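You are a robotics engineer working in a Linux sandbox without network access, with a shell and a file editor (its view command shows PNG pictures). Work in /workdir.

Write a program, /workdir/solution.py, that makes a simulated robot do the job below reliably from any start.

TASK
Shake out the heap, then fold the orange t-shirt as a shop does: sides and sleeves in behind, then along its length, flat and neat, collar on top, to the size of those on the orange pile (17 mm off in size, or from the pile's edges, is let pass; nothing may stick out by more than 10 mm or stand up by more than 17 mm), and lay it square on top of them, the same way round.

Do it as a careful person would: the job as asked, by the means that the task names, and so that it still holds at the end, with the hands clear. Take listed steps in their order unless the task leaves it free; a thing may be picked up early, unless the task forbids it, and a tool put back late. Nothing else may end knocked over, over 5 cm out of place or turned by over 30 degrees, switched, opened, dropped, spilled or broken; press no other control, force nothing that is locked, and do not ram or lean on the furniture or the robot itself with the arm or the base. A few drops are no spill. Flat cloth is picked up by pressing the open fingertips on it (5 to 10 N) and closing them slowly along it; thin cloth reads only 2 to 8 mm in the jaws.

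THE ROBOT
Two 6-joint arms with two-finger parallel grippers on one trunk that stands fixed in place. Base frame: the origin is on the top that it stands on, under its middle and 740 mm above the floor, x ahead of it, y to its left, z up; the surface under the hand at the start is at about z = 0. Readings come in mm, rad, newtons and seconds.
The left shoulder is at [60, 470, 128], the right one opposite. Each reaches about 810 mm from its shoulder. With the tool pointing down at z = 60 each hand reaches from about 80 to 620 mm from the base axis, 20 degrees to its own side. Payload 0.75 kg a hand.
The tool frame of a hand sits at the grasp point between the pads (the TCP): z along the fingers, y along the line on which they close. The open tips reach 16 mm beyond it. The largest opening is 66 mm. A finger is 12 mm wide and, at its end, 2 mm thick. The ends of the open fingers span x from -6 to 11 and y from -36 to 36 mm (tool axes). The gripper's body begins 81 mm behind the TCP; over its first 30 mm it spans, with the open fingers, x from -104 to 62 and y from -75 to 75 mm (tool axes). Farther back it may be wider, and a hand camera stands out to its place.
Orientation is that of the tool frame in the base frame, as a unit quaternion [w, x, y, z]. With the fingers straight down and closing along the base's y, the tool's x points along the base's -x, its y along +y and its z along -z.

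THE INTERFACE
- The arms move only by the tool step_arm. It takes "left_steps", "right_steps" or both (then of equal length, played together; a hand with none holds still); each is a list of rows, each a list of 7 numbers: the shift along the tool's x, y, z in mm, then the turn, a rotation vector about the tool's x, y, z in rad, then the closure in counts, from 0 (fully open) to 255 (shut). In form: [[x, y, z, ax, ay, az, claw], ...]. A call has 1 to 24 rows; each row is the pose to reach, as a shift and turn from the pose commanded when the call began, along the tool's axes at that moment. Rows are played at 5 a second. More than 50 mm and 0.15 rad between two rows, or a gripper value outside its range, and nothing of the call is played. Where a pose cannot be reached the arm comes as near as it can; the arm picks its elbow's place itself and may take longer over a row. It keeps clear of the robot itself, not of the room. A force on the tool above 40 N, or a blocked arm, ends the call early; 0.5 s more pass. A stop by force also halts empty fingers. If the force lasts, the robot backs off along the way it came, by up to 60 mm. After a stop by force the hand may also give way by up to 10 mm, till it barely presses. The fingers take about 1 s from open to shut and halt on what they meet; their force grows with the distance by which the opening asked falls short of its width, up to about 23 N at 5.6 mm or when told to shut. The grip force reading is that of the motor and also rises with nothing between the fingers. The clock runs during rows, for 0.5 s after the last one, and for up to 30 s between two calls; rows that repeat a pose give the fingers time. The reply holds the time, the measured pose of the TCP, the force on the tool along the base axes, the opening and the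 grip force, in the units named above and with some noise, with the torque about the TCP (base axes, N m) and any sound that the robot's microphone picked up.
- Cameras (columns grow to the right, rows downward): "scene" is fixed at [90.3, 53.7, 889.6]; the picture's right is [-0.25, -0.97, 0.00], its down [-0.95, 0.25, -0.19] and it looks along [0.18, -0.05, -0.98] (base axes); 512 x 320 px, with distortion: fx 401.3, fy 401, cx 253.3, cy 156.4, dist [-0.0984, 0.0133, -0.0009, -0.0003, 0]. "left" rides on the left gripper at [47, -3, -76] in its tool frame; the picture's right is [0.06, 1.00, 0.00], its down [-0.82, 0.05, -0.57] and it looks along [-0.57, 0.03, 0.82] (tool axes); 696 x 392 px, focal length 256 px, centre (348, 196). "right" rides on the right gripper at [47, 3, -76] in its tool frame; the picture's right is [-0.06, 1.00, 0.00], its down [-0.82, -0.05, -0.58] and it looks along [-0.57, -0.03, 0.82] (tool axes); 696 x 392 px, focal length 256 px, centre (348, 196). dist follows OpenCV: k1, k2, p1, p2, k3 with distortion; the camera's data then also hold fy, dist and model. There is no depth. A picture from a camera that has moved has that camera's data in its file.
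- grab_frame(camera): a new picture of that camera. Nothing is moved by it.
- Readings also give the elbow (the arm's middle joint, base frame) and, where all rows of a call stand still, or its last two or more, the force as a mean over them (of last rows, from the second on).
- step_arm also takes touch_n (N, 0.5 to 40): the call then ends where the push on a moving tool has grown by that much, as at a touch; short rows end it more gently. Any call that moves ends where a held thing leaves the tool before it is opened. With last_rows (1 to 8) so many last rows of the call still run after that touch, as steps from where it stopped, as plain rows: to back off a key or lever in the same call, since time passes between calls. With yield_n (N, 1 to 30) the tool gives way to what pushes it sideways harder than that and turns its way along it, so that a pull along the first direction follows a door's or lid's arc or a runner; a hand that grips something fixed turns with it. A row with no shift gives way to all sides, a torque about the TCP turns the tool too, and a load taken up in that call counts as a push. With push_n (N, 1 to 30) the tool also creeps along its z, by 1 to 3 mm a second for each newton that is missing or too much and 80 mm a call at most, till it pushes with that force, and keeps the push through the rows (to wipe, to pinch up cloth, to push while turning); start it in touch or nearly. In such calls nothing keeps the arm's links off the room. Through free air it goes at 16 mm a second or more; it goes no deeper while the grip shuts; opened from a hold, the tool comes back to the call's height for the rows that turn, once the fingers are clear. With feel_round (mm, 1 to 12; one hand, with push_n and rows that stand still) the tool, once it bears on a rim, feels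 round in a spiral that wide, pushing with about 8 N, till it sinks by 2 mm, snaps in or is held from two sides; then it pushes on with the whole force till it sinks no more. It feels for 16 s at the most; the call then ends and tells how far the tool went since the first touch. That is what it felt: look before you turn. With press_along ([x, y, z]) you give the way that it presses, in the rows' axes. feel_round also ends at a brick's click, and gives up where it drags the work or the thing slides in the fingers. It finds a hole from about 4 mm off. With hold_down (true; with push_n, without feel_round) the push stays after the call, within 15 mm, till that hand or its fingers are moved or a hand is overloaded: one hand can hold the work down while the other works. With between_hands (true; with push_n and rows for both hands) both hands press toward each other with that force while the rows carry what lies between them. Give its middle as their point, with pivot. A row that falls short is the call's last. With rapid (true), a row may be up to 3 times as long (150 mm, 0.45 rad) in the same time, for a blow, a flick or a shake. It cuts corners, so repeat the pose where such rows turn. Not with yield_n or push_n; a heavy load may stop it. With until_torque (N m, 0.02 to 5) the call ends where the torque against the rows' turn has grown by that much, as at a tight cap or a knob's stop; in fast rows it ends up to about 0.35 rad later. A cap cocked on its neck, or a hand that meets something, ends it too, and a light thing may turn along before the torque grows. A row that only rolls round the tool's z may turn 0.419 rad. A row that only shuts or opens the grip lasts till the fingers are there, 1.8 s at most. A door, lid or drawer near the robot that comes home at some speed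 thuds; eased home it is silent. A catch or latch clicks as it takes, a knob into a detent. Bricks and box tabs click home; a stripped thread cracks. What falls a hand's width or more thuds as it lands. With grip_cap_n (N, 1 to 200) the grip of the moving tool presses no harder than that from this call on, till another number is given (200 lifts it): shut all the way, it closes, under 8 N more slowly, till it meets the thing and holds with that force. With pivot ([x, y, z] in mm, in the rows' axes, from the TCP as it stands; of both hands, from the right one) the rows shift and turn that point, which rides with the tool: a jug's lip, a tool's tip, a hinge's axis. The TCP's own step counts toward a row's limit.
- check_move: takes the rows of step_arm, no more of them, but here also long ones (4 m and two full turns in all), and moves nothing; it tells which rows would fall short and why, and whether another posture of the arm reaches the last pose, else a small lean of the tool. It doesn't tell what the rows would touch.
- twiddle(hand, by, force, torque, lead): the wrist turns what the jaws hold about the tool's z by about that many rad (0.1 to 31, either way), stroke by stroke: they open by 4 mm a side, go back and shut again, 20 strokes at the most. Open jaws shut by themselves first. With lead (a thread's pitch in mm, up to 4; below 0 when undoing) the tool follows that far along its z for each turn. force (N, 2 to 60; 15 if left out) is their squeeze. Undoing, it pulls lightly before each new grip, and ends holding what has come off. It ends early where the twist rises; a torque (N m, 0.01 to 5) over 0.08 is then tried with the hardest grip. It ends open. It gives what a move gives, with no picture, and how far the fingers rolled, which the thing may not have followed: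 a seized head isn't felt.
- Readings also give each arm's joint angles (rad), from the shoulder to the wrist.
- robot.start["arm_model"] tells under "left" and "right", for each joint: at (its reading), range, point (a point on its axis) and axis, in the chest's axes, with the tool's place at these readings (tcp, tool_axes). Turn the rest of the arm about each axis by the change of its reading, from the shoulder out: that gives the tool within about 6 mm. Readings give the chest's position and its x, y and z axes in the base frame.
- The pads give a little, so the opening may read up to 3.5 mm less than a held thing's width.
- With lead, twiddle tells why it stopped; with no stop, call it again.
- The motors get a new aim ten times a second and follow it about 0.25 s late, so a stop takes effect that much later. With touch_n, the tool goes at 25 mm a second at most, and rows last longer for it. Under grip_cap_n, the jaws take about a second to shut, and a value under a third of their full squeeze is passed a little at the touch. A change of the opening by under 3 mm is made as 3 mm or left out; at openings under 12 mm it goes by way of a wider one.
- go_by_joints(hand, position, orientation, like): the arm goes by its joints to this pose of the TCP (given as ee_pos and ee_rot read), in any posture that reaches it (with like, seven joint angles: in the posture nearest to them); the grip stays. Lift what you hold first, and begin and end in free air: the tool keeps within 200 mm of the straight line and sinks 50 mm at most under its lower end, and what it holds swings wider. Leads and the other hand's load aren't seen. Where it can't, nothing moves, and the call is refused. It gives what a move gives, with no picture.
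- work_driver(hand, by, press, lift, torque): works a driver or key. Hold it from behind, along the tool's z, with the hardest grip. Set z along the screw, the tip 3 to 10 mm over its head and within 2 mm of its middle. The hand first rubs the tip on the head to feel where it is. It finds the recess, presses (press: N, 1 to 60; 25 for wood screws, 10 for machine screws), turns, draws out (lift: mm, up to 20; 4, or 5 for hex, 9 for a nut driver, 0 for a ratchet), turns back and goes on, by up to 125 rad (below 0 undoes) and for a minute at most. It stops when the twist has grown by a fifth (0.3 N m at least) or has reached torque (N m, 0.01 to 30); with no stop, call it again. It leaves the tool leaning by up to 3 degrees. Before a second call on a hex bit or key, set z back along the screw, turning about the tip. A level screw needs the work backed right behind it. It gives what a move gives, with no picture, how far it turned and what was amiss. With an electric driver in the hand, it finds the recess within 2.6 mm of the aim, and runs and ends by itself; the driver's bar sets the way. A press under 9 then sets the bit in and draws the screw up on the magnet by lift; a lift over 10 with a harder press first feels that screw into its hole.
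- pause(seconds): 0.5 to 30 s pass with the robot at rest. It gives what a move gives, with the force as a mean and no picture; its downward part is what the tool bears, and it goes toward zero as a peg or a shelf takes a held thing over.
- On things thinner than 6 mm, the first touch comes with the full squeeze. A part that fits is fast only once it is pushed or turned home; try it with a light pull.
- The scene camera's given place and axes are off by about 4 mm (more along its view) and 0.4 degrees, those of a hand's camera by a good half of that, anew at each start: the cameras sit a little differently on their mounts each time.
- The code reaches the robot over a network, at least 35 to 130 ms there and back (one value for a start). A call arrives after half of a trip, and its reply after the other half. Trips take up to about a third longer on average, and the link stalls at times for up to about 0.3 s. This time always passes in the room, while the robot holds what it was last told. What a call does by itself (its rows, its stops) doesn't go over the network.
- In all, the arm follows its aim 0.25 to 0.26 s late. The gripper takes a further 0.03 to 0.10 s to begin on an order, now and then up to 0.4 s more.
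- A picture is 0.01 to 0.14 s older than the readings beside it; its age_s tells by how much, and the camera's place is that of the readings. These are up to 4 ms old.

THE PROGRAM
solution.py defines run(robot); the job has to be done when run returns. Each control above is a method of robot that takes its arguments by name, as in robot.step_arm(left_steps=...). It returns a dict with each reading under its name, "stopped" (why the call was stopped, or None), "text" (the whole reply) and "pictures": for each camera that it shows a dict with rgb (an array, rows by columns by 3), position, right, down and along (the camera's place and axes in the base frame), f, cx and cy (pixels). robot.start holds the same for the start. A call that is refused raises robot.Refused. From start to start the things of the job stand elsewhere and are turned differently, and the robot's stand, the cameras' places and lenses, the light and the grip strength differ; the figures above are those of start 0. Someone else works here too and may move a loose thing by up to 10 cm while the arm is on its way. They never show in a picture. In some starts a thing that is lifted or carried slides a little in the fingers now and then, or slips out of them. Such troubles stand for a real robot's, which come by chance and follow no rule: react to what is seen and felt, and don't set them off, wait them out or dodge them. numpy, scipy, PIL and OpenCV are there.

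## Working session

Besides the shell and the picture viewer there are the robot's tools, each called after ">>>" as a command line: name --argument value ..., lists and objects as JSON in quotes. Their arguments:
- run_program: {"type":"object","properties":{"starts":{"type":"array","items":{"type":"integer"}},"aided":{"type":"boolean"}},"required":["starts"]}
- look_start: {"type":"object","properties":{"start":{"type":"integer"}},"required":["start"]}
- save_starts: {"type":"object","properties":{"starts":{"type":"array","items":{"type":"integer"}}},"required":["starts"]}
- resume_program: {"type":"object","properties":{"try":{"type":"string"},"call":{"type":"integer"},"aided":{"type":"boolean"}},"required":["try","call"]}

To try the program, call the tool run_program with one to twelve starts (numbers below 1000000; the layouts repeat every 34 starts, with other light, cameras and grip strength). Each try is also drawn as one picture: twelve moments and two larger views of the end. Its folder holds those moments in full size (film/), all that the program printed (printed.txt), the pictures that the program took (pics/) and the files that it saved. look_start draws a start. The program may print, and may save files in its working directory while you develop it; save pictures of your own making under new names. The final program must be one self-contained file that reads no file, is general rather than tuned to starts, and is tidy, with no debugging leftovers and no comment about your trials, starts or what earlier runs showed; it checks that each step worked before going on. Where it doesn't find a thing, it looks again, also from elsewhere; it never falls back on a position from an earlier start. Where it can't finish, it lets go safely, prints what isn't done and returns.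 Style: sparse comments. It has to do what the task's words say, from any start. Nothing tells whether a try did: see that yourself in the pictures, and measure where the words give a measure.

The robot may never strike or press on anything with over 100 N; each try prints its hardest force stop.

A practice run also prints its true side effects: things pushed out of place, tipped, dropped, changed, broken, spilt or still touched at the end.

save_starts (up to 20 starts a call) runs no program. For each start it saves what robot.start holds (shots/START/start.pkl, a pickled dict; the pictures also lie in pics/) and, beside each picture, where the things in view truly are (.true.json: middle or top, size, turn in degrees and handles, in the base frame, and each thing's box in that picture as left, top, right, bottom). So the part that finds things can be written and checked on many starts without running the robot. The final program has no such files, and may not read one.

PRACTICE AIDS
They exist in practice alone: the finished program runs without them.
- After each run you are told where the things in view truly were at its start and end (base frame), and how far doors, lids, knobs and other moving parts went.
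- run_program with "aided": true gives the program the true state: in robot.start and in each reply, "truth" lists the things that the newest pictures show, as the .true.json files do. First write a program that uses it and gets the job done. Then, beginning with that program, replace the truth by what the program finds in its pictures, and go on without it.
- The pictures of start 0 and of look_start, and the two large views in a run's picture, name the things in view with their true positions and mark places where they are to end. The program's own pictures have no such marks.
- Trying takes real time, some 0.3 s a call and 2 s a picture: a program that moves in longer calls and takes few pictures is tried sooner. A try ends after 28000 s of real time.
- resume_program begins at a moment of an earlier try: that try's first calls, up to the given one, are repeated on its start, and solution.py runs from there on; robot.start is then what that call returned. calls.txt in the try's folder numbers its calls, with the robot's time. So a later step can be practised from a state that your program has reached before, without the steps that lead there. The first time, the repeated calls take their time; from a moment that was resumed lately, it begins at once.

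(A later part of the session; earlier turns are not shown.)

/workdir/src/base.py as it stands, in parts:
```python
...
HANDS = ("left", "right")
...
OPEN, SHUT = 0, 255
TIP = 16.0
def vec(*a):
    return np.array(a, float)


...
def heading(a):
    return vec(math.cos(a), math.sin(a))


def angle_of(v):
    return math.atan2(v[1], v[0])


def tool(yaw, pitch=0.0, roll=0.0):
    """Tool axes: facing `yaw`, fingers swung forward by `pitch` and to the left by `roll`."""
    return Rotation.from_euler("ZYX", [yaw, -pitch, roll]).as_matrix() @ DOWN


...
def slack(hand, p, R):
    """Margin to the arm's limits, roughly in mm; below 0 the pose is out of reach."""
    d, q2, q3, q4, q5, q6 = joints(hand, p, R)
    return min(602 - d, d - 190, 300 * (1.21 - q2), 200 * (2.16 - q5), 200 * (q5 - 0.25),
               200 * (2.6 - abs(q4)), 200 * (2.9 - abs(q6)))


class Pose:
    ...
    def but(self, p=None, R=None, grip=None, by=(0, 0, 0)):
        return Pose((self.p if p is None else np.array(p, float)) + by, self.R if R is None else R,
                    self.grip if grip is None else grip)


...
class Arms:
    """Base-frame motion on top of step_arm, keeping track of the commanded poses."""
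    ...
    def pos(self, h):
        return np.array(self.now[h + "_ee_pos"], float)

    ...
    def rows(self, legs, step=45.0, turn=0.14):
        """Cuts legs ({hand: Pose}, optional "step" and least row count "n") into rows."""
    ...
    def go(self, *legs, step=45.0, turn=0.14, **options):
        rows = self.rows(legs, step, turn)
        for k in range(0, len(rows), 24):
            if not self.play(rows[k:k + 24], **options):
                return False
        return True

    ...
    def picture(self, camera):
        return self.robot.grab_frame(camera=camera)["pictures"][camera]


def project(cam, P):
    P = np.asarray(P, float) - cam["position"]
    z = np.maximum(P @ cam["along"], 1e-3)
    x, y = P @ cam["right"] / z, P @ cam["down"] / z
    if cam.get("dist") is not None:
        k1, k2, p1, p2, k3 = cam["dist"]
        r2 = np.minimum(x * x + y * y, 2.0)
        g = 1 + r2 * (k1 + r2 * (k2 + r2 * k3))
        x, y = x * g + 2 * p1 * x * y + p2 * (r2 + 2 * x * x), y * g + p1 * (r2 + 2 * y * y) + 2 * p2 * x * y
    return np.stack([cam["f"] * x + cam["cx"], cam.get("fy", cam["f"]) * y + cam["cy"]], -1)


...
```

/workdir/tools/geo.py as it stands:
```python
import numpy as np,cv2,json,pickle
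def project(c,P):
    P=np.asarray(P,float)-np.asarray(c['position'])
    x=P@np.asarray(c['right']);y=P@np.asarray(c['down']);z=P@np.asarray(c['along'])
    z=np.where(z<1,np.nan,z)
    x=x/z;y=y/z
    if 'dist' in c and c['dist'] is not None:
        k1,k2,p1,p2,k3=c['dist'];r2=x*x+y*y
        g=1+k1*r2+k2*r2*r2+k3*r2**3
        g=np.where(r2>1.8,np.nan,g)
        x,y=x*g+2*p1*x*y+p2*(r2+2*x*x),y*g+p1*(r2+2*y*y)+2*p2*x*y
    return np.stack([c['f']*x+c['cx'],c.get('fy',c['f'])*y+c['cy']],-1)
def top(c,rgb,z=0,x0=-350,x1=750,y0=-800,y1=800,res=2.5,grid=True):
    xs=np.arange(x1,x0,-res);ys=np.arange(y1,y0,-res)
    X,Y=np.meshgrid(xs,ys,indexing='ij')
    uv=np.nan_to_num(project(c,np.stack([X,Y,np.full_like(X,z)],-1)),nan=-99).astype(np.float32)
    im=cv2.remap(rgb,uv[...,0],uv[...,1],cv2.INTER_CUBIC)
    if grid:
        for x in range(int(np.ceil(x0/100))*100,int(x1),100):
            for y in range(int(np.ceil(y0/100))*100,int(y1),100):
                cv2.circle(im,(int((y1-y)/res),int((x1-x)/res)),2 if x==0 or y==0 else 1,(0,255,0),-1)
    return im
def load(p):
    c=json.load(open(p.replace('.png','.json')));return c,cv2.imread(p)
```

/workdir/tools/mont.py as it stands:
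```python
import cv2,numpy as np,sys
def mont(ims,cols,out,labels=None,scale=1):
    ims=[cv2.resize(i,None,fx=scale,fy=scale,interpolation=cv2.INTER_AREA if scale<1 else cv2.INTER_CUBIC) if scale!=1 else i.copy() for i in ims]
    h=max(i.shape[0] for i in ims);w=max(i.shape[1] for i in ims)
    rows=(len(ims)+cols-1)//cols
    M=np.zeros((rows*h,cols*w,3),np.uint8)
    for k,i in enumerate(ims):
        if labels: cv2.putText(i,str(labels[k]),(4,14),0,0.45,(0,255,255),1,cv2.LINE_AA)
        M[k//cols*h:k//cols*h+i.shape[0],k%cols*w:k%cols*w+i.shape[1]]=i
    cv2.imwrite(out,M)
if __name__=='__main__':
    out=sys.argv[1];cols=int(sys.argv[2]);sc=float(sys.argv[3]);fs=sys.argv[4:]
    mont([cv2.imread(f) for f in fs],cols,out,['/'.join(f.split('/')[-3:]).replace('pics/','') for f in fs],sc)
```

View /workdir/view/a.png

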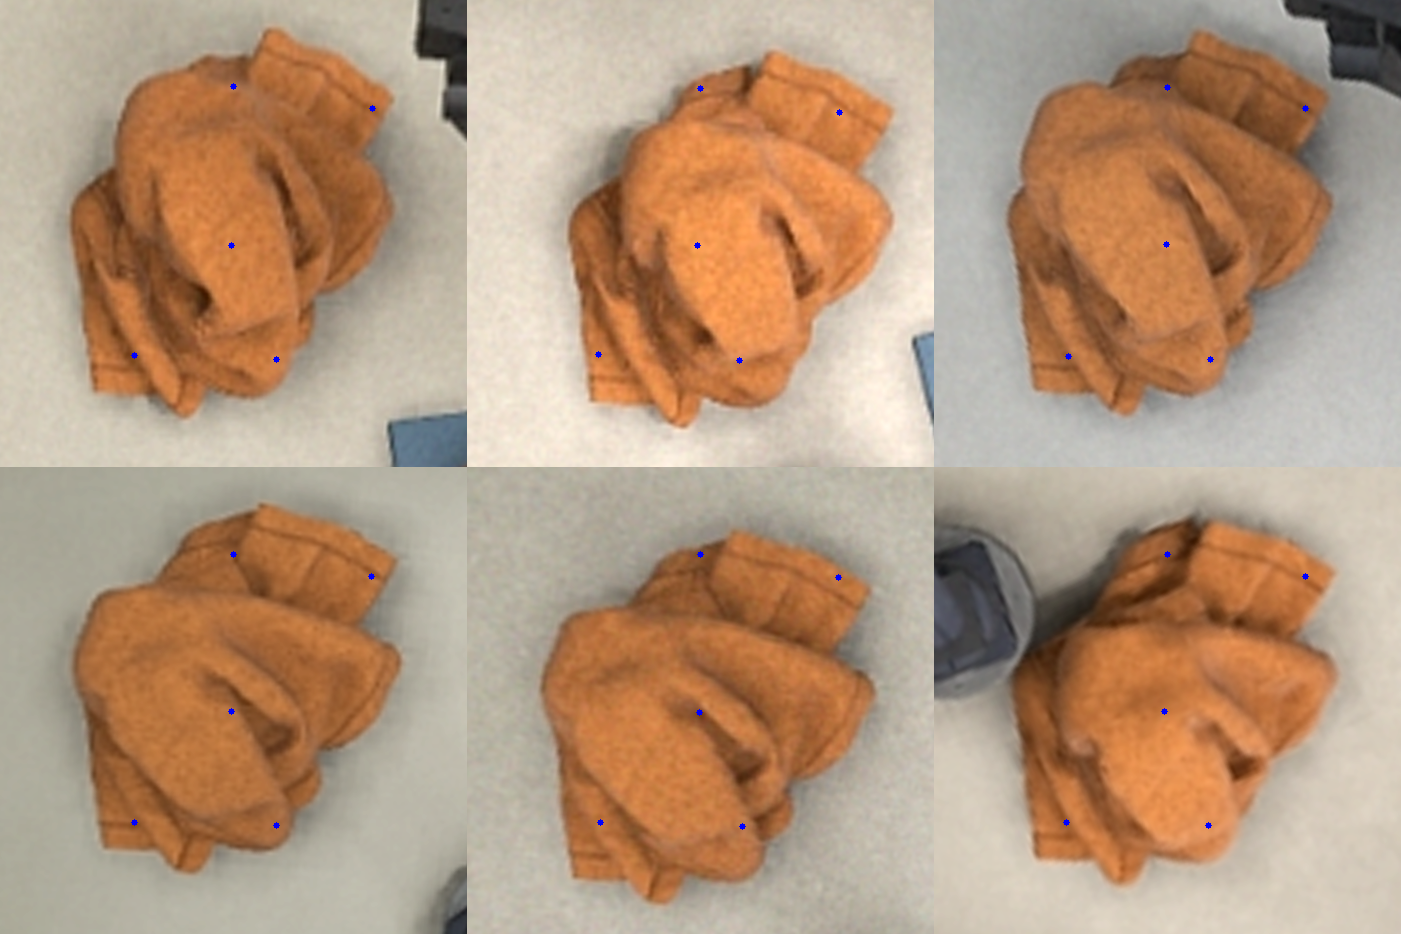

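```bash
cd /workdir && python3 - <<'E'
import pickle
d={}
for s in range(36):
    p=pickle.load(open(f'shots/{s}/start.pkl','rb'))['pictures']['scene']['position']
    d[s]=[float(x) for x in p]
open('src/ids.py','w').write('\nIDS = '+repr(d)+'''


def start_id(robot):
    p = robot.start["pictures"]["scene"]["position"]
    return min(IDS, key=lambda s: np.linalg.norm(p - np.array(IDS[s])))
''')
E
cat > src/dbg.py <<'E'


T0 = time.time()


def log(*a):
    with open("log.txt", "a") as f:
        print(*a, file=f)


def trace(arms, rows, options):
    n = arms.now
    s = f"[t={n['time']:.1f} r={time.time()-T0:.0f}] {len(rows)}r {options or ''}"
    for h in rows[0]:
        w = rows[-1][h].p
        s += f" | {h[0]} {np.round(w).astype(int).tolist()} e{np.round(arms.pos(h)-w).astype(int).tolist()} op {n[h+'_opening']} F{np.round(n[h+'_force']).astype(int).tolist()}"
    log(s.replace(", ", ","))
    for line in n["text"].split("\n"):
        if not line.startswith(("left_", "right_", "time", "chest", "left joints", "right joints")):
            log("    !", line)
    for t in n.get("truth") or []:
        if t["name"] == "orange t-shirt":
            log("    truth", str(np.array(t["own_corners"] + [t["neck"]]).astype(int).tolist()).replace(" ", ""), "open", t["lies_open"], "top", t["top_z"])
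E
cat > src/exp2.py <<'E'


def best(hand, p, yaw, pitch=0.0, grip=SHUT, dyaw=0.6, top=1.4):
    p = np.array(p, float)
    c = [(min(slack(hand, p, tool(yaw + a, b)), 35) - 12 * abs(a) - 12 * abs(b - pitch), a, b)
         for a in np.linspace(-dyaw, dyaw, 9) for b in np.arange(0, top + 0.01, 0.1)]
    s, a, b = max(c)
    if slack(hand, p, tool(yaw + a, b)) < 0:
        log("no reach", hand, p, s)
    return Pose(p, tool(yaw + a, b), grip)


def run(robot):
    A = Arms(robot)
    sid = start_id(robot)
    V = {0: (66, 3, 0, "x", 1), 9: (45, 3, 0, "z", 1), 16: (66, -3, 0, "x", -1), 26: (45, 8, 0, "n", 1),
         11: (66, 3, 1, "z", -1), 17: (45, 3, 1, "x", 1), 3: (66, 8, 1, "n", -1), 2: (30, 3, 0, "xz", 1)}[sid]
    width, zpress, corner, shake, way = V
    log(sid, V)
    T = robot.start["truth"][0]
    c = np.array(T["centre"][:2])
    th = angle_of(np.array(T["neck"][:2]) - c)
    M = np.array([heading(th), heading(th + math.pi / 2)]).T
    g0 = 255 * (1 - width / 66)
    s1 = c + M @ (vec(78, -78) if corner else vec(85, -55))
    s2 = c + M @ (vec(-78, 70) if corner else vec(-75, 55))
    P = {"right": best("right", (*s1, 20), th + 2.4, 0.3, g0, 0.3, 0.6), "left": best("left", (*s2, 20), th - 0.3, 0.3, g0, 0.3, 0.6)}
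    for h in HANDS:
        P[h].p[:2] -= TIP * P[h].R[:2, 2]
    A.go({h: P[h].but(by=(0, 0, 150)) for h in HANDS}, {h: P[h].but(by=(0, 0, 25)) for h in HANDS})
    for h in HANDS:
        A.picture(h)
    D = {h: P[h].but(p=(*P[h].p[:2], zpress)) for h in HANDS}
    A.go({**D, "n": 3}, {**{h: D[h].but(grip=SHUT) for h in HANDS}, "n": 6}, {**{h: D[h].but(grip=SHUT) for h in HANDS}, "n": 2})
    for h in HANDS:
        A.picture(h)
    cy = 90
    def pair(x, sep, z, pitch=0.7):
        return {"left": best("left", (x, cy + sep / 2, z), -1.4, pitch), "right": best("right", (x, cy - sep / 2, z), 1.4, pitch)}
    A.go({h: D[h].but(grip=SHUT, by=(0, 0, 120)) for h in HANDS}, pair(300, 330, 330), pair(300, 380, 420))
    A.picture("scene")
    sep = 380
    while sep < 620:
        sep += 30
        A.go(pair(300, sep, 420))
        got = A.pos("left")[1] - A.pos("right")[1]
        if sep - got > 24:
            break
    sep = got - 5
    for cam in ("scene", "left", "right"):
        A.picture(cam)
    top = pair(300, sep, 470)
    legs = [top]
    for k in range(3):
        if "x" in shake:
            legs += [{h: top[h].but(by=(60, 0, 0)) for h in HANDS}] * 1 + [{h: top[h].but(by=(-60, 0, 0)) for h in HANDS}] * 1
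        if "z" in shake:
            legs += [{h: top[h].but(by=(0, 0, -110)) for h in HANDS}] * 1 + [top] * 1
    if len(legs) > 1:
        A.go(*legs, top, step=140, turn=0.4, rapid=True)
        A.picture("scene")
    x0, x1 = (130, 530) if way > 0 else (520, 90)
    A.go(pair(x0, sep, 460), pair(x0, sep, 400), pair((x0 + x1) / 2, sep, 170, 0.6), pair(x1, sep, 35, 0.5))
    A.picture("scene")
    O = {h: A.cmd[h].but(grip=100) for h in HANDS}
    A.go({**O, "n": 3}, {h: O[h].but(by=(0, 0, 120)) for h in HANDS},
         {"left": Pose((330, 480, 250), tool(-1.2), OPEN), "right": Pose((330, -400, 250), tool(1.2), OPEN)})
    for cam in ("scene", "left", "right"):
        A.picture(cam)
E
cat src/base.py src/dbg.py src/ids.py src/exp2.py > solution.py
cat > tools/fake.py <<'E'
# kinematic stand-in to catch crashes and refused calls before a real try
import sys,pickle,json,numpy as np,importlib.util,os
from scipy.spatial.transform import Rotation as Ro
class Fake:
    class Refused(Exception):pass
    def __init__(s,n,S):
        s.S=S;s.start=pickle.load(open(f'/workdir/shots/{n}/start.pkl','rb'))
        s.start['truth']=json.load(open(f'/workdir/shots/{n}/pics/000_scene.true.json'))['things']
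        s.r=dict(s.start);s.t=0
    def step_arm(s,left_steps=None,right_steps=None,**o):
        r=dict(s.r);r['text']='';n=0
        for h,st in(('left',left_steps),('right',right_steps)):
            if not st:continue
            n=len(st);assert n<=24
            p=np.array(r[h+'_ee_pos']);w,x,y,z=r[h+'_ee_rot'];R=Ro.from_quat([x,y,z,w]).as_matrix()
            pp,pR=p,R;k=3 if o.get('rapid') else 1;bad=0
            for row in st:
                q=p+R@row[:3];Q=R@Ro.from_rotvec(row[3:6]).as_matrix()
                assert np.linalg.norm(q-pp)<=50*k and Ro.from_matrix(pR.T@Q).magnitude()<=.15*k and 0<=row[6]<=255
                bad=min(bad,s.S.slack(h,q,Q))
                pp,pR=q,Q
            if bad<0:r['text']+=f'SLACK {h} {bad:.0f}\n'
            x,y,z,w=Ro.from_matrix(Q).as_quat();r[h+'_ee_pos']=np.round(q,1).tolist();r[h+'_ee_rot']=[w,x,y,z];r[h+'_opening']=round(max(4,66*(1-row[6]/255)),1)
        s.t+=n*.2+.6;r['time']=s.t;r['text']=r['text'].strip() or 'time';s.r=r;return r
    def pause(s,seconds):
        s.t+=seconds;return s.r
    def grab_frame(s,camera):
        s.t+=.12;return {'pictures':s.start['pictures'],'truth':s.start['truth']}
if __name__=='__main__':
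    os.makedirs('/tmp/fk',exist_ok=True);os.chdir('/tmp/fk')
    sp=importlib.util.spec_from_file_location('S','/workdir/solution.py');S=importlib.util.module_from_spec(sp);sp.loader.exec_module(S)
    for n in sys.argv[1:]:
        open('log.txt','w').close();f=Fake(int(n),S);S.run(f)
        L=open('log.txt').read().split('\n')
        print(n,round(f.t),[ (L[i-1][:8],l.strip()) for i,l in enumerate(L) if 'SLACK' in l or 'no reach' in l])
E
python3 tools/fake.py 0 9 16 26 11 17 3 2
```

```text
0 29 []
9 28 [('[t=4.0 r', '! SLACK right -6')]
16 30 [('[t=4.6 r', '! SLACK right -3'), ('    trut', 'no reach left [ 90.  397.5  35. ] -52.706692900816435'), ('[t=25.7 ', '! SLACK left -37'), ('[t=29.8 ', '! SLACK left -45')]
26 25 []
11 29 [('    trut', 'no reach left [ 90.  397.5  35. ] -52.706692900816435'), ('[t=24.7 ', '! SLACK left -37'), ('[t=28.8 ', '! SLACK left -45')]
17 29 [('[t=4.4 r', '! SLACK right -11')]
3 28 [('    trut', 'no reach left [ 90.  397.5  35. ] -52.706692900816435'), ('[t=23.2 ', '! SLACK left -37'), ('[t=27.3 ', '! SLACK left -45')]
2 29 []
```

```bash
cd /workdir && sed -i 's/(66, 3, 1, "z", -1)/(66, 3, 1, "z", 1)/; s/(66, 8, 1, "n", -1)/(66, 8, 1, "n", 1)/; s/else (520, 90)/else (560, 200)/' src/exp2.py && cat src/base.py src/dbg.py src/ids.py src/exp2.py > solution.py && python3 tools/fake.py 16 11 3
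```

```text
16 30 [('[t=4.6 r', '! SLACK right -3')]
11 28 []
3 26 []
```

>>> run_program --starts '[0,9,16,26,11,17,3,2]' --aided true

```text
start 0: the program ran to its end; ended at 34 s after 27 calls; force stops 0; side effects: none; picture: runs/006_start0/film.png
truly, at the start (base frame, mm): orange t-shirt middle [296.0, 54.0, 32.0], its own corners (two of the hem, then the upper outer ends) [[225.0, 17.0, 1.0], [288.0, 54.0, 1.0], [382.0, -17.0, 1.0], [214.0, 101.0, 1.0]], the middle of its top edge [382.0, 68.0, 5.0], 21% lying open; folded orange t-shirt middle [99.0, -257.0, 39.0], turned -95.0 degrees; folded orange t-shirt middle [109.0, -259.0, 18.0], turned -98.0 degrees; shirt board middle [96.0, -252.0, 4.0], turned -97.0 degrees
truly, at the end (base frame, mm): orange t-shirt middle [178.0, 330.0, 23.0], its own corners (two of the hem, then the upper outer ends) [[193.0, 422.0, 2.0], [186.0, 469.0, 2.0], [122.0, 310.0, 1.0], [234.0, 296.0, 3.0]], the middle of its top edge [190.0, 344.0, 3.0], 25% lying open

start 9: the program ran to its end; ended at 29 s after 27 calls; force stops 0; side effects: none; picture: runs/006_start9/film.png
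truly, at the start (base frame, mm): orange t-shirt middle [351.0, 128.0, 32.0], its own corners (two of the hem, then the upper outer ends) [[271.0, 121.0, 1.0], [344.0, 131.0, 1.0], [404.0, 31.0, 1.0], [293.0, 203.0, 1.0]], the middle of its top edge [436.0, 109.0, 5.0], 21% lying open; folded orange t-shirt middle [78.0, -217.0, 39.0], turned -91.0 degrees; folded orange t-shirt middle [88.0, -215.0, 18.0], turned -94.0 degrees; shirt board middle [75.0, -213.0, 4.0], turned -92.0 degrees
truly, at the end (base frame, mm): orange t-shirt middle [324.0, -207.0, 22.0], its own corners (two of the hem, then the upper outer ends) [[192.0, -119.0, 13.0], [262.0, -269.0, 16.0], [508.0, -233.0, 14.0], [203.0, -250.0, 24.0]], the middle of its top edge [314.0, -195.0, 33.0], 31% lying open; folded orange t-shirt middle [78.0, -217.0, 39.0], turned -91.0 degrees; folded orange t-shirt middle [88.0, -215.0, 18.0], turned -94.0 degrees; shirt board middle [75.0, -213.0, 4.0], turned -92.0 degrees

start 16: the program ran to its end; ended at 31 s after 27 calls; force stops 0; side effects: none; picture: runs/006_start16/film.png
truly, at the start (base frame, mm): orange t-shirt middle [344.0, 26.0, 32.0], its own corners (two of the hem, then the upper outer ends) [[272.0, -8.0, 1.0], [337.0, 26.0, 1.0], [427.0, -49.0, 1.0], [265.0, 77.0, 1.0]], the middle of its top edge [431.0, 35.0, 5.0], 21% lying open; folded orange t-shirt middle [89.0, -270.0, 39.0], turned -96.0 degrees
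truly, at the end (base frame, mm): orange t-shirt middle [373.0, 362.0, 17.0], its own corners (two of the hem, then the upper outer ends) [[456.0, 404.0, 28.0], [516.0, 403.0, 2.0], [566.0, 299.0, 9.0], [223.0, 369.0, 26.0]], the middle of its top edge [380.0, 359.0, 30.0], 31% lying open; folded orange t-shirt middle [59.0, -271.0, 39.0], turned -92.0 degrees; folded orange t-shirt middle [79.0, -274.0, 18.0], turned -96.0 degrees; shirt board middle [87.0, -265.0, 4.0], turned -97.0 degrees

start 26: the program ran to its end; ended at 29 s after 21 calls; force stops 0; side effects: none; picture: runs/006_start26/film.png
truly, at the start (base frame, mm): orange t-shirt middle [283.0, 175.0, 32.0], its own corners (two of the hem, then the upper outer ends) [[205.0, 194.0, 1.0], [277.0, 180.0, 1.0], [301.0, 65.0, 1.0], [252.0, 265.0, 1.0]], the middle of its top edge [356.0, 129.0, 5.0], 21% lying open
truly, at the end (base frame, mm): orange t-shirt middle [462.0, 58.0, 8.0], its own corners (two of the hem, then the upper outer ends) [[313.0, 250.0, 2.0], [259.0, -62.0, 5.0], [519.0, -165.0, 1.0], [555.0, 247.0, 11.0]], the middle of its top edge [431.0, 58.0, 2.0], 65% lying open; folded orange t-shirt middle [36.0, -200.0, 39.0], turned -94.0 degrees; folded orange t-shirt middle [46.0, -200.0, 18.0], turned -97.0 degrees; shirt board middle [33.0, -195.0, 4.0], turned -95.0 degrees

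start 11: the program ran to its end; ended at 25 s after 27 calls; force stops 0; side effects: none; picture: runs/006_start11/film.png
truly, at the start (base frame, mm): orange t-shirt middle [365.0, 75.0, 32.0], its own corners (two of the hem, then the upper outer ends) [[286.0, 82.0, 1.0], [359.0, 79.0, 1.0], [399.0, -31.0, 1.0], [322.0, 159.0, 1.0]], the middle of its top edge [445.0, 39.0, 5.0], 20% lying open; folded orange t-shirt middle [181.0, -209.0, 39.0], turned -94.0 degrees; folded orange t-shirt middle [191.0, -210.0, 18.0], turned -97.0 degrees; shirt board middle [178.0, -204.0, 4.0], turned -95.0 degrees
truly, at the end (base frame, mm): orange t-shirt middle [201.0, -170.0, 66.0], its own corners (two of the hem, then the upper outer ends) [[296.0, -79.0, 2.0], [110.0, -204.0, 51.0], [92.0, -223.0, 51.0], [337.0, -102.0, 10.0]], the middle of its top edge [201.0, -213.0, 69.0], 23% lying open

start 17: the program ran to its end; ended at 31 s after 27 calls; force stops 0; side effects: none; picture: runs/006_start17/film.png
truly, at the start (base frame, mm): orange t-shirt middle [349.0, 67.0, 32.0], its own corners (two of the hem, then the upper outer ends) [[276.0, 34.0, 1.0], [342.0, 67.0, 1.0], [431.0, -9.0, 1.0], [270.0, 119.0, 1.0]], the middle of its top edge [436.0, 75.0, 5.0], 21% lying open; folded orange t-shirt middle [164.0, -238.0, 39.0], turned -116.0 degrees; folded orange t-shirt middle [173.0, -233.0, 18.0], turned -118.0 degrees; shirt board middle [164.0, -232.0, 4.0], turned -117.0 degrees
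truly, at the end (base frame, mm): orange t-shirt middle [324.0, -196.0, 44.0], its own corners (two of the hem, then the upper outer ends) [[281.0, -145.0, 1.0], [260.0, -150.0, 89.0], [539.0, -162.0, 15.0], [291.0, -209.0, 34.0]], the middle of its top edge [304.0, -124.0, 34.0], 27% lying open; folded orange t-shirt middle [164.0, -238.0, 39.0], turned -116.0 degrees; folded orange t-shirt middle [173.0, -233.0, 18.0], turned -118.0 degrees; shirt board middle [164.0, -232.0, 4.0], turned -117.0 degrees

start 3: the program ran to its end; ended at 24 s after 25 calls; force stops 0; side effects: none; picture: runs/006_start3/film.png
truly, at the start (base frame, mm): orange t-shirt middle [389.0, 28.0, 32.0], its own corners (two of the hem, then the upper outer ends) [[313.0, 4.0, 1.0], [382.0, 29.0, 1.0], [462.0, -57.0, 1.0], [317.0, 89.0, 1.0]], the middle of its top edge [477.0, 26.0, 5.0], 21% lying open; folded orange t-shirt middle [150.0, -202.0, 39.0], turned -83.0 degrees; folded orange t-shirt middle [162.0, -193.0, 18.0], turned -85.0 degrees; shirt board middle [147.0, -198.0, 4.0], turned -84.0 degrees
truly, at the end (base frame, mm): orange t-shirt middle [162.0, -180.0, 72.0], its own corners (two of the hem, then the upper outer ends) [[296.0, -190.0, 2.0], [104.0, -231.0, 51.0], [88.0, -256.0, 52.0], [287.0, -128.0, 10.0]], the middle of its top edge [153.0, -251.0, 63.0], 25% lying open

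start 2: the program ran to its end; ended at 33 s after 26 calls; force stops 0; side effects: shirt is still touched; picture: runs/006_start2/film.png
truly, at the start (base frame, mm): orange t-shirt middle [260.0, 128.0, 32.0], its own corners (two of the hem, then the upper outer ends) [[181.0, 114.0, 1.0], [252.0, 131.0, 1.0], [322.0, 36.0, 1.0], [195.0, 198.0, 1.0]], the middle of its top edge [346.0, 117.0, 5.0], 21% lying open
truly, at the end (base frame, mm): orange t-shirt middle [165.0, 443.0, 74.0], its own corners (two of the hem, then the upper outer ends) [[112.0, 312.0, 2.0], [172.0, 330.0, 10.0], [166.0, 560.0, 26.0], [154.0, 549.0, 70.0]], the middle of its top edge [176.0, 438.0, 47.0], 18% lying open
```

```bash
cd /workdir; ls runs; ls runs/006_start0; cat runs/006_start0/log.txt; for s in 9 16 26 11 17 3 2; do tail -2 runs/006_start$s/log.txt | cut -c1-100; done
```

```text
002_start1
004_start0
005_start0
005_start12
005_start3
006_start0
006_start11
006_start16
006_start17
006_start2
006_start26
006_start3
006_start9
calls.txt
film
film.png
log.txt
pics
printed.txt
solution.py
0 (66, 3, 0, 'x', 1)
[t=4.7 r=10] 20r  | l [208,97,45] e[2,-1,7] op 65.9 F[1,-2,3] | r [394,6,45] e[1,1,9] op 65.9 F[2,1,2]
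    truth [[225,17,1],[288,54,1],[382,-17,1],[214,101,1],[382,68,5]] open 0.21 top 111.0
[t=14.2 r=225] 11r  | l [208,97,3] e[4,-12,17] op 6.6 F[0,-5,19] | r [394,6,3] e[2,5,15] op 4.3 F[-6,-5,8]
    truth [[224,19,1],[289,52,1],[403,4,1],[225,88,19],[387,74,5]] open 0.19 top 108.0
[t=18.4 r=335] 16r  | l [300,280,420] e[-4,3,-1] op 6.2 F[-5,0,-8] | r [300,-100,420] e[-4,-2,-1] op 4.2 F[-5,-5,-10]
    truth [[286,260,147],[281,-39,144],[290,-111,403],[298,273,423],[318,108,294]] open 0.16 top 434.0
[t=19.4 r=361] 1r  | l [300,295,420] e[0,2,0] op 6.2 F[1,-2,1] | r [300,-115,420] e[2,5,-7] op 4.2 F[6,8,7]
    truth [[297,261,150],[298,-30,146],[296,-119,397],[302,287,425],[317,116,301]] open 0.13 top 435.0
[t=20.4 r=385] 1r  | l [300,310,420] e[2,0,1] op 6.2 F[4,-6,6] | r [300,-130,420] e[1,7,-6] op 4.3 F[7,11,8]
    truth [[299,261,156],[300,-24,154],[295,-131,397],[303,300,425],[312,112,312]] open 0.13 top 434.0
[t=21.2 r=404] 1r  | l [300,325,420] e[1,-3,1] op 6.2 F[6,-10,5] | r [300,-145,420] e[0,10,-6] op 4.3 F[6,15,8]
    truth [[301,262,164],[299,-15,160],[294,-143,397],[303,312,426],[311,107,320]] open 0.12 top 432.0
[t=22.1 r=424] 1r  | l [300,340,420] e[1,-4,1] op 6.0 F[5,-10,3] | r [300,-160,420] e[-1,10,-5] op 3.6 F[6,16,8]
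    truth [[299,283,162],[299,-1,149],[295,-147,399],[303,326,426],[308,112,326]] open 0.13 top 430.0
[t=23.6 r=468] 1r  | l [300,355,420] e[3,4,-1] op 5.5 F[-1,1,-3] | r [300,-175,420] e[3,1,-2] op 0.8 F[2,2,5]
    ! stopped in row 1 (right hand): the held thing left the tool; the commanded pose is now the measured one
    truth [[328,271,160],[335,302,2],[227,257,25],[305,349,424],[312,230,241]] open 0.12 top 431.0
[t=24.5 r=482] 1r  | l [300,370,420] e[2,0,-1] op 5.5 F[1,-1,-1] | r [300,-190,420] e[4,4,-4] op 0.8 F[6,6,7]
    truth [[353,364,149],[255,440,7],[269,306,13],[304,359,424],[310,287,221]] open 0.13 top 431.0
[t=25.5 r=492] 1r  | l [300,385,420] e[0,0,-1] op 5.5 F[-2,-2,-5] | r [300,-205,420] e[4,3,-4] op 0.8 F[4,4,4]
    truth [[346,381,149],[298,460,5],[258,332,13],[301,374,424],[311,310,219]] open 0.12 top 431.0
[t=26.4 r=506] 1r  | l [300,400,420] e[0,-1,3] op 5.5 F[4,0,5] | r [300,-220,420] e[5,2,-3] op 0.8 F[6,4,7]
    truth [[352,388,155],[283,442,4],[272,314,21],[302,389,429],[325,320,227]] open 0.12 top 437.0
[t=29.6 r=588] 8r {'rapid': True} | l [300,396,470] e[-5,0,2] op 5.5 F[-6,-1,-8] | r [300,-216,470] e[-4,-1,2] op 0.8 F[-6,-3,-10]
    truth [[316,391,199],[252,439,54],[213,323,75],[298,387,478],[313,306,278]] open 0.14 top 485.0
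[t=31.5 r=622] 19r  | l [530,396,35] e[-393,0,424] op 5.3 F[2,0,0] | r [530,-216,35] e[-400,2,424] op 0.8 F[3,3,8]
    ! left hand out of reach, approached as far as the arm can: row 4 (row 4: the arm can't take that pose from this posture; short by 8.0 mm and 0.017 rad)
    truth [[184,415,187],[177,427,37],[121,315,48],[143,387,461],[184,333,253]] open 0.11 top 467.0
[t=34.0 r=665] 15r  | l [330,480,250] e[-200,-85,260] op 40.3 F[-2,0,-12] | r [330,-400,250] e[-206,166,285] op 39.8 F[-3,-3,-11]
    ! left hand out of reach, approached as far as the arm can: row 5 (row 5: joint 5 at its end (1 is at the shoulder); short by 30.0 mm and 0.0 rad)
    truth [[193,422,2],[186,469,2],[122,310,1],[234,296,3],[190,344,3]] open 0.25 top 69.0
[t=29.1 r=480] 13r  | l [330,480,250] e[6,0,-5] op 65.5 F[6,0,3] | r [330,-400,250] e[4,2,-4] op 65.
    truth [[192,-119,13],[262,-269,16],[508,-233,14],[203,-250,24],[314,-195,33]] open 0.31 top 70.0
[t=30.5 r=607] 15r  | l [330,480,250] e[-5,1,-6] op 66.0 F[-4,1,-6] | r [330,-400,250] e[-4,3,-1] op
    truth [[456,404,28],[516,403,2],[566,299,9],[223,369,26],[380,359,30]] open 0.31 top 55.0
[t=28.6 r=634] 14r  | l [330,480,250] e[2,-3,-3] op 65.8 F[6,0,3] | r [330,-400,250] e[7,2,-3] op 65
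    truth [[313,250,2],[259,-62,5],[519,-165,1],[555,247,11],[431,58,2]] open 0.65 top 35.0
    ! left hand out of reach, approached as far as the arm can: row 5 (row 5: joint 5 at its end (1 
    truth [[296,-79,2],[110,-204,51],[92,-223,51],[337,-102,10],[201,-213,69]] open 0.23 top 129.0
[t=30.8 r=520] 13r  | l [330,480,250] e[5,2,-4] op 65.8 F[6,1,1] | r [330,-400,250] e[5,-1,-2] op 66
    truth [[281,-145,1],[260,-150,89],[539,-162,15],[291,-209,34],[304,-124,34]] open 0.27 top 101.0
    ! left hand out of reach, approached as far as the arm can: row 5 (row 5: joint 5 at its end (1 
    truth [[296,-190,2],[104,-231,51],[88,-256,52],[287,-128,10],[153,-251,63]] open 0.25 top 134.0
    ! right hand out of reach, approached as far as the arm can: row 6 (row 6: joint 5 at its end (1
    truth [[112,312,2],[172,331,11],[165,561,29],[151,550,74],[179,439,53]] open 0.19 top 147.0
```

```bash
cd /workdir && grep -v "^ *truth" runs/006_start26/log.txt; grep truth runs/006_start26/log.txt | tail -5;  for s in 9 16 11 17 3 2; do echo; head -1 runs/006_start$s/log.txt; grep -v truth runs/006_start$s/log.txt | sed -n 3,9p | cut -c1-150; done; python3 - <<'E'
import sys,glob;sys.path.insert(0,'tools')
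import cv2
from mont import mont
fs=[f for f in sorted(glob.glob('runs/006_start26/pics/*.png')) if '000_' not in f]
mont([cv2.imread(f) for f in fs],3,'view/a.png',[f[-13:] for f in fs],0.9)
E
```

```text
26 (45, 8, 0, 'n', 1)
[t=4.0 r=6] 17r  | l [246,265,45] e[0,1,6] op 46.2 F[0,-1,4] | r [327,77,45] e[4,0,4] op 45.0 F[1,1,2]
[t=13.2 r=285] 11r  | l [246,265,8] e[7,-8,13] op 6.7 F[-4,1,22] | r [327,77,8] e[1,1,3] op 3.7 F[1,0,6]
[t=16.4 r=380] 12r  | l [300,280,420] e[-2,0,-2] op 4.6 F[-5,0,-8] | r [300,-100,420] e[-4,2,-2] op 3.5 F[-4,-4,-8]
[t=17.4 r=410] 1r  | l [300,295,420] e[1,0,0] op 4.6 F[1,-3,-1] | r [300,-115,420] e[1,9,-11] op 3.5 F[6,8,6]
[t=18.2 r=436] 1r  | l [300,310,420] e[3,-1,1] op 4.6 F[4,-4,5] | r [300,-130,420] e[1,12,-11] op 3.5 F[5,9,6]
[t=19.0 r=453] 1r  | l [300,325,420] e[3,-5,1] op 4.6 F[6,-9,6] | r [300,-145,420] e[0,14,-11] op 3.5 F[6,15,5]
[t=19.8 r=472] 1r  | l [300,340,420] e[1,-9,3] op 4.5 F[6,-16,6] | r [300,-160,420] e[-2,19,-13] op 3.5 F[5,22,5]
[t=24.5 r=570] 19r  | l [530,324,35] e[-6,-12,4] op 4.5 F[-7,-6,1] | r [530,-144,35] e[-10,10,3] op 3.5 F[-8,3,-1]
[t=28.6 r=634] 14r  | l [330,480,250] e[2,-3,-3] op 65.8 F[6,0,3] | r [330,-400,250] e[7,2,-3] op 65.9 F[6,1,3]
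    truth [[292,246,148],[292,-43,160],[304,-121,388],[308,300,398],[309,110,306]] open 0.14 top 427.0
    truth [[295,246,153],[290,-39,164],[300,-131,384],[308,312,398],[312,106,311]] open 0.14 top 428.0
    truth [[297,247,160],[290,-29,167],[296,-141,382],[306,323,400],[315,103,317]] open 0.14 top 428.0
    truth [[275,257,2],[284,-52,6],[517,-138,9],[525,310,15],[435,102,4]] open 0.61 top 45.0
    truth [[313,250,2],[259,-62,5],[519,-165,1],[555,247,11],[431,58,2]] open 0.65 top 35.0

9 (45, 3, 0, 'z', 1)
    ! right hand out of reach, approached as far as the arm can: row 14 (row 14: the arm is stretched; short by 3.0 mm and 0.035 rad)
[t=7.7 r=73] 12r  | l [286,200,3] e[1,0,128] op 0.0 F[0,0,2] | r [425,47,3] e[1,3,9] op 2.9 F[-5,-5,1]
[t=11.1 r=144] 13r  | l [300,280,420] e[-5,0,121] op 0.0 F[-3,0,-5] | r [300,-100,420] e[-4,-6,2] op 2.9 F[-5,-5,-8]
    ! left hand out of reach, approached as far as the arm can: row 13 (row 13: joint 5 at its end (1 is at the shoulder); short by 8.0 mm and 0.0 rad
[t=12.6 r=168] 3r  | l [300,295,420] e[6,-1,-3] op 0.0 F[6,-2,6] | r [300,-115,420] e[3,0,-3] op 2.9 F[6,6,6]
[t=13.3 r=181] 1r  | l [300,310,420] e[7,-1,-4] op 0.0 F[4,-2,4] | r [300,-130,420] e[3,0,-3] op 2.9 F[5,6,6]
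[t=14.1 r=196] 1r  | l [300,325,420] e[8,-1,-4] op 0.0 F[5,-1,6] | r [300,-145,420] e[3,0,-3] op 2.9 F[5,6,6]

16 (66, -3, 0, 'x', -1)
[t=8.1 r=98] 11r  | l [259,74,-3] e[2,-11,23] op 21.1 F[0,0,4] | r [440,-27,-3] e[6,7,34] op 20.8 F[5,2,4]
    ! stopped in row 7 (left hand): the held thing left the tool; the commanded pose is now the measured one
[t=11.8 r=207] 15r  | l [300,280,420] e[0,3,-1] op 6.3 F[-5,1,-7] | r [300,-100,420] e[-4,-4,-1] op 4.0 F[-4,-4,-7]
[t=12.6 r=230] 1r  | l [300,295,420] e[2,2,0] op 6.3 F[-2,-2,-3] | r [300,-115,420] e[1,4,-7] op 4.0 F[5,7,6]
[t=13.4 r=248] 1r  | l [300,310,420] e[3,1,1] op 6.3 F[4,-5,3] | r [300,-130,420] e[0,6,-7] op 4.0 F[5,10,6]
[t=14.1 r=264] 1r  | l [300,325,420] e[3,-2,2] op 6.3 F[6,-9,5] | r [300,-145,420] e[-2,9,-6] op 4.0 F[5,14,6]
[t=14.9 r=281] 1r  | l [300,340,420] e[2,-4,2] op 6.3 F[6,-12,6] | r [300,-160,420] e[-3,12,-5] op 4.0 F[5,17,6]

11 (66, 3, 1, 'z', 1)
[t=7.9 r=87] 11r  | l [319,174,3] e[6,-10,20] op 22.3 F[0,1,5] | r [406,-32,3] e[4,2,16] op 22.1 F[-4,-4,0]
    ! stopped in row 7 (right hand): the held thing left the tool; the commanded pose is now the measured one
[t=10.9 r=155] 12r  | l [300,280,420] e[-3,1,-2] op 2.7 F[-4,0,-6] | r [300,-100,420] e[-4,-4,3] op 3.4 F[-7,-5,-8]
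[t=11.7 r=170] 1r  | l [300,295,420] e[1,0,-1] op 2.7 F[3,-1,3] | r [300,-115,420] e[3,5,-6] op 3.4 F[6,8,8]
[t=12.5 r=183] 1r  | l [300,310,420] e[4,0,-2] op 2.7 F[6,-2,5] | r [300,-130,420] e[3,4,-5] op 3.4 F[4,7,6]
[t=13.2 r=203] 1r  | l [300,325,420] e[3,1,-2] op 2.7 F[6,-1,6] | r [300,-145,420] e[3,3,-3] op 3.4 F[6,7,7]
[t=14.1 r=222] 1r  | l [300,340,420] e[3,1,-2] op 2.7 F[6,-2,6] | r [300,-160,420] e[2,3,-2] op 3.4 F[6,7,6]

17 (45, 3, 1, 'x', 1)
    ! right hand out of reach, approached as far as the arm can: row 16 (row 16: the arm is stretched; short by 8.0 mm and 0.087 rad)
[t=8.8 r=77] 12r  | l [260,131,3] e[1,-2,129] op 0.0 F[0,-1,2] | r [439,-11,3] e[5,7,26] op 3.6 F[6,3,19]
[t=12.5 r=156] 15r  | l [300,280,420] e[-4,2,121] op 0.0 F[-2,0,-3] | r [300,-100,420] e[-7,-5,0] op 3.4 F[-6,-5,-9]
    ! left hand out of reach, approached as far as the arm can: row 15 (row 15: joint 5 at its end (1 is at the shoulder); short by 6.0 mm and 0.0 rad
[t=14.2 r=186] 3r  | l [300,295,420] e[6,-1,-2] op 0.0 F[6,-2,6] | r [300,-115,420] e[2,2,-6] op 3.4 F[5,7,6]
[t=15.1 r=199] 1r  | l [300,310,420] e[8,0,-3] op 0.0 F[6,-1,5] | r [300,-130,420] e[3,3,-7] op 3.4 F[6,6,6]
[t=15.8 r=213] 1r  | l [300,325,420] e[9,0,-3] op 0.0 F[5,-1,3] | r [300,-145,420] e[3,3,-6] op 3.4 F[4,6,5]

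3 (66, 8, 1, 'n', 1)
[t=8.6 r=78] 11r  | l [308,101,8] e[3,-5,10] op 20.8 F[0,0,4] | r [469,-58,8] e[-2,1,16] op 23.2 F[-7,-5,0]
    ! stopped in row 7 (right hand): the held thing left the tool; the commanded pose is now the measured one
[t=12.3 r=172] 15r  | l [300,280,420] e[-4,4,-1] op 3.2 F[-5,0,-6] | r [300,-100,420] e[-6,-4,2] op 3.6 F[-6,-5,-8]
[t=13.2 r=200] 1r  | l [300,295,420] e[-1,3,0] op 3.2 F[-2,0,-4] | r [300,-115,420] e[2,4,-5] op 3.6 F[6,7,6]
[t=13.9 r=222] 1r  | l [300,310,420] e[1,3,0] op 3.2 F[0,-2,-1] | r [300,-130,420] e[1,4,-4] op 3.6 F[6,7,8]
[t=14.7 r=243] 1r  | l [300,325,420] e[2,3,0] op 3.2 F[2,-1,1] | r [300,-145,420] e[1,3,-4] op 3.6 F[7,7,7]
[t=15.4 r=257] 1r  | l [300,340,420] e[1,2,0] op 3.2 F[1,-2,0] | r [300,-160,420] e[1,3,-3] op 3.6 F[6,8,6]

2 (30, 3, 0, 'xz', 1)
[t=13.5 r=281] 11r  | l [188,194,3] e[4,-13,18] op 3.0 F[-4,4,28] | r [340,57,3] e[2,3,11] op 3.7 F[-3,-3,10]
[t=17.1 r=394] 14r  | l [300,280,420] e[-3,2,-2] op 3.0 F[-5,0,-6] | r [300,-100,420] e[-4,1,-3] op 3.3 F[-5,-6,-9]
[t=18.1 r=434] 1r  | l [300,295,420] e[-1,0,-1] op 3.0 F[-3,-1,-4] | r [300,-115,420] e[4,9,-10] op 3.3 F[6,8,7]
[t=18.9 r=462] 1r  | l [300,310,420] e[2,0,0] op 3.0 F[3,-3,4] | r [300,-130,420] e[3,9,-9] op 3.3 F[6,8,6]
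[t=19.9 r=484] 1r  | l [300,325,420] e[2,-2,0] op 3.0 F[5,-6,6] | r [300,-145,420] e[2,11,-9] op 3.3 F[6,10,6]
[t=20.7 r=506] 1r  | l [300,340,420] e[1,-5,1] op 3.0 F[6,-9,6] | r [300,-160,420] e[1,14,-9] op 3.3 F[6,16,7]
[t=21.5 r=525] 1r  | l [300,355,420] e[2,-2,1] op 2.2 F[5,-6,3] | r [300,-175,420] e[2,11,-7] op 3.3 F[6,10,7]
```

View /workdir/view/a.png

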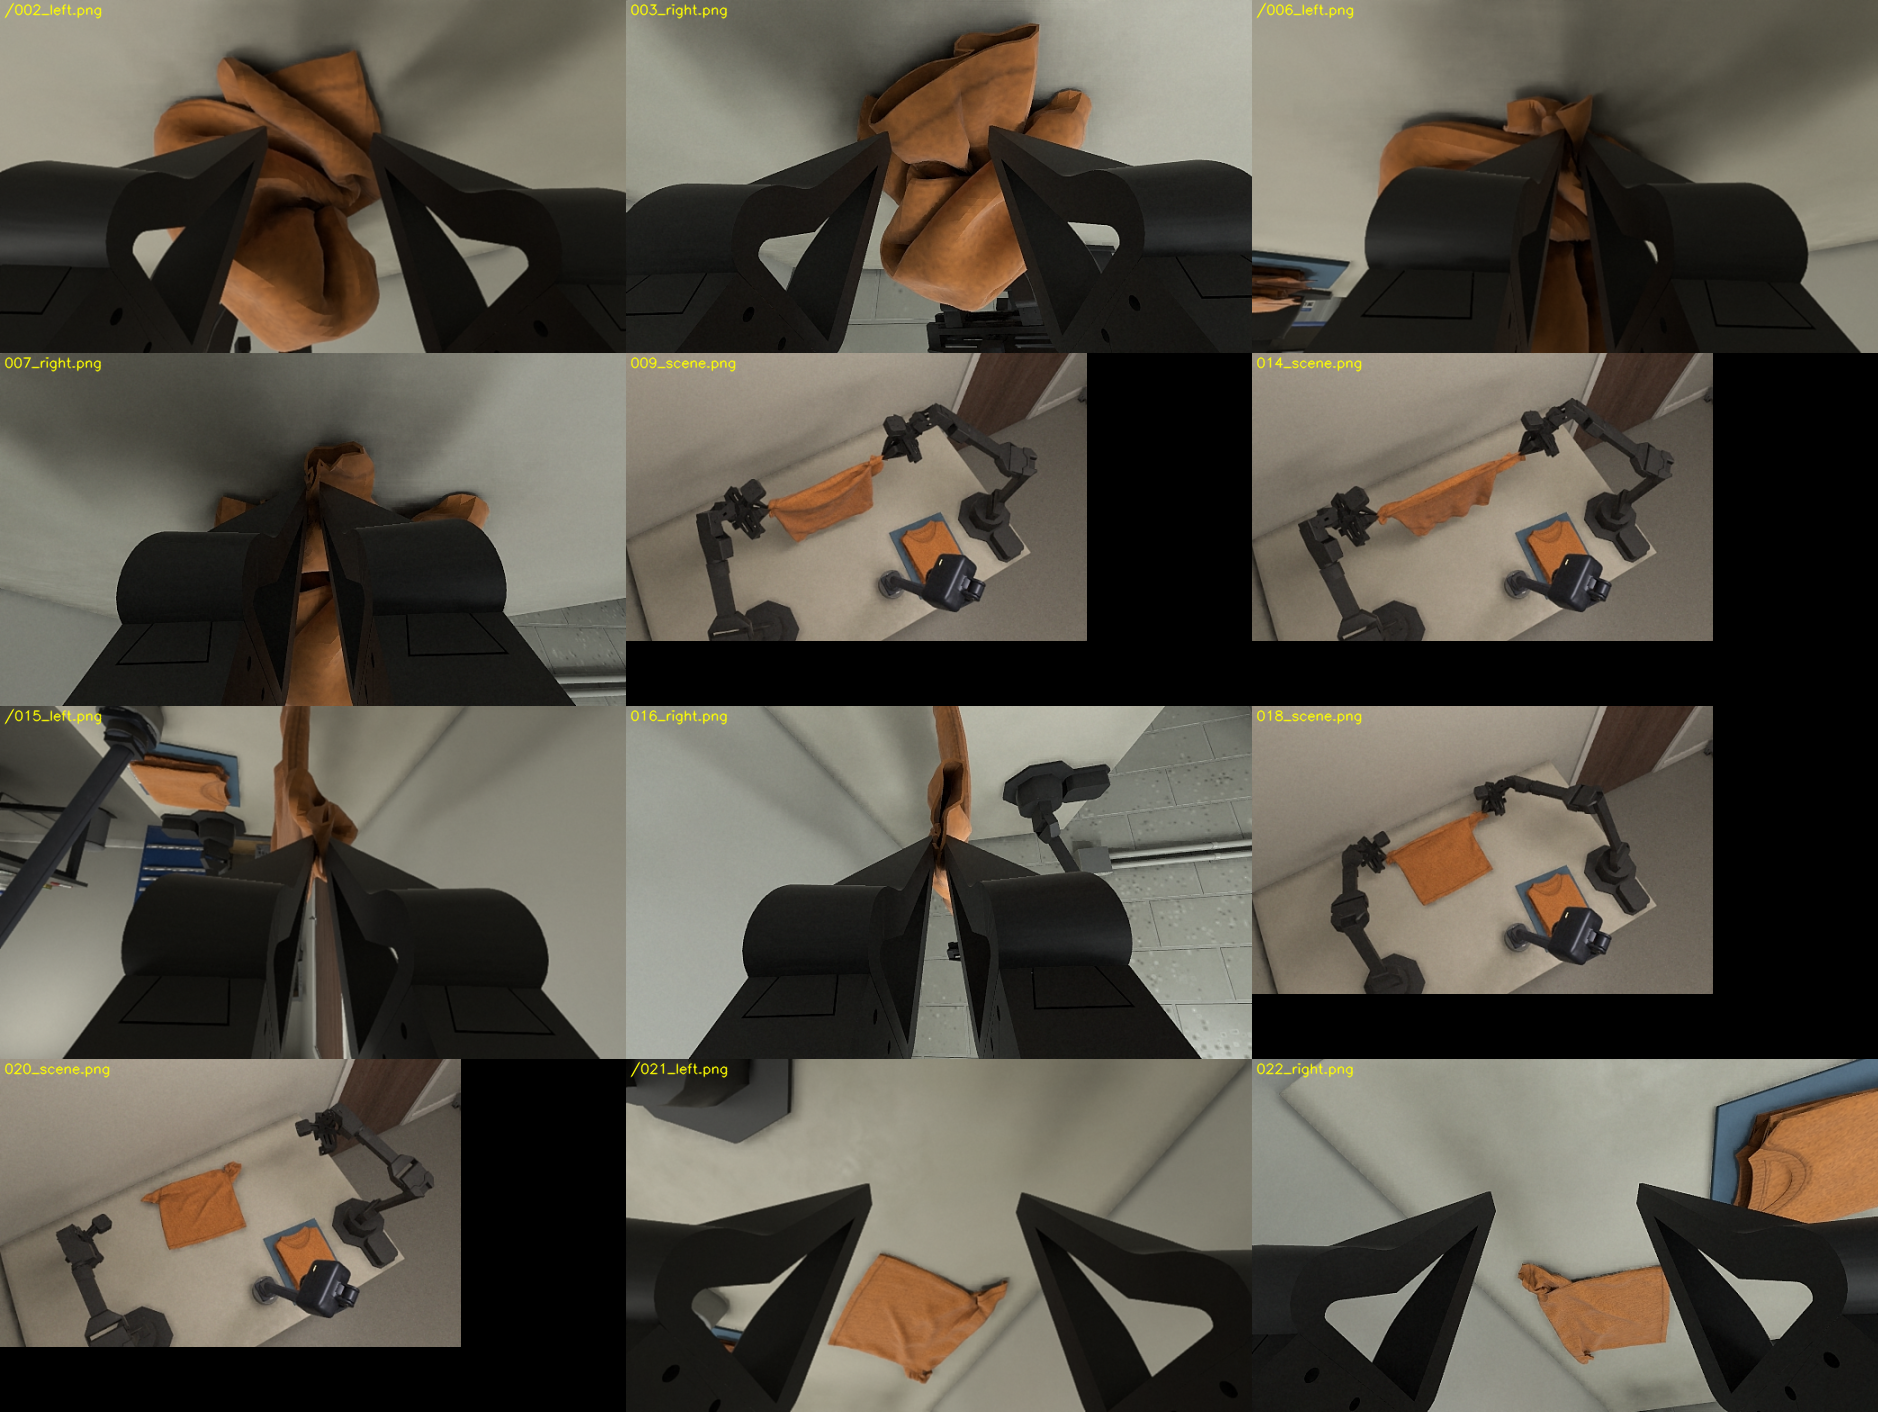

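```bash
cd /workdir && python3 - <<'E'
import sys,glob;sys.path.insert(0,'tools')
from geo import *;from mont import mont
d='runs/006_start26/pics/'
ims=[top(*load(d+f),x0=150,x1=650,y0=-230,y1=380,res=1) for f in('018_scene.png','020_scene.png','021_left.png','022_right.png')]
ims+=[cv2.resize(cv2.imread(d+f)[90:220,130:330],None,fx=3,fy=3,interpolation=cv2.INTER_CUBIC) for f in('009_scene.png','014_scene.png')]
mont(ims,3,'view/a.png')
fs=[f'runs/006_start{s}/pics/009_scene.png' for s in (0,16,2)]+[f'runs/006_start{s}/pics/' for s in ()]
fs=[sorted(glob.glob(f'runs/006_start{s}/pics/*scene.png'))[1] for s in (0,16,2,11,3,9)]
mont([cv2.imread(f) for f in fs],3,'view/b.png',fs,1.2)
E
for s in 0 16 2 11 3; do grep truth runs/006_start$s/log.txt | sed -n 3,4p; done
```

```text
    truth [[286,260,147],[281,-39,144],[290,-111,403],[298,273,423],[318,108,294]] open 0.16 top 434.0
    truth [[297,261,150],[298,-30,146],[296,-119,397],[302,287,425],[317,116,301]] open 0.13 top 435.0
    truth [[277,268,147],[287,-27,130],[302,-106,393],[301,273,411],[308,116,297]] open 0.15 top 436.0
    truth [[284,273,149],[295,-18,132],[307,-114,386],[303,287,412],[314,122,304]] open 0.14 top 437.0
    truth [[272,251,128],[294,-49,131],[308,-103,392],[298,270,411],[313,107,276]] open 0.18 top 422.0
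    truth [[281,254,131],[294,-43,131],[316,-109,383],[301,284,412],[320,116,282]] open 0.16 top 423.0
    truth [[298,214,74],[310,-84,108],[302,-90,403],[302,264,394],[389,68,266]] open 0.26 top 424.0
    truth [[301,227,76],[299,-73,100],[309,-97,395],[305,278,395],[387,80,268]] open 0.26 top 415.0
    truth [[293,213,95],[318,-78,132],[296,-92,406],[298,265,418],[376,66,293]] open 0.26 top 430.0
    truth [[296,226,97],[314,-68,123],[303,-100,398],[301,279,419],[373,77,293]] open 0.24 top 427.0
```

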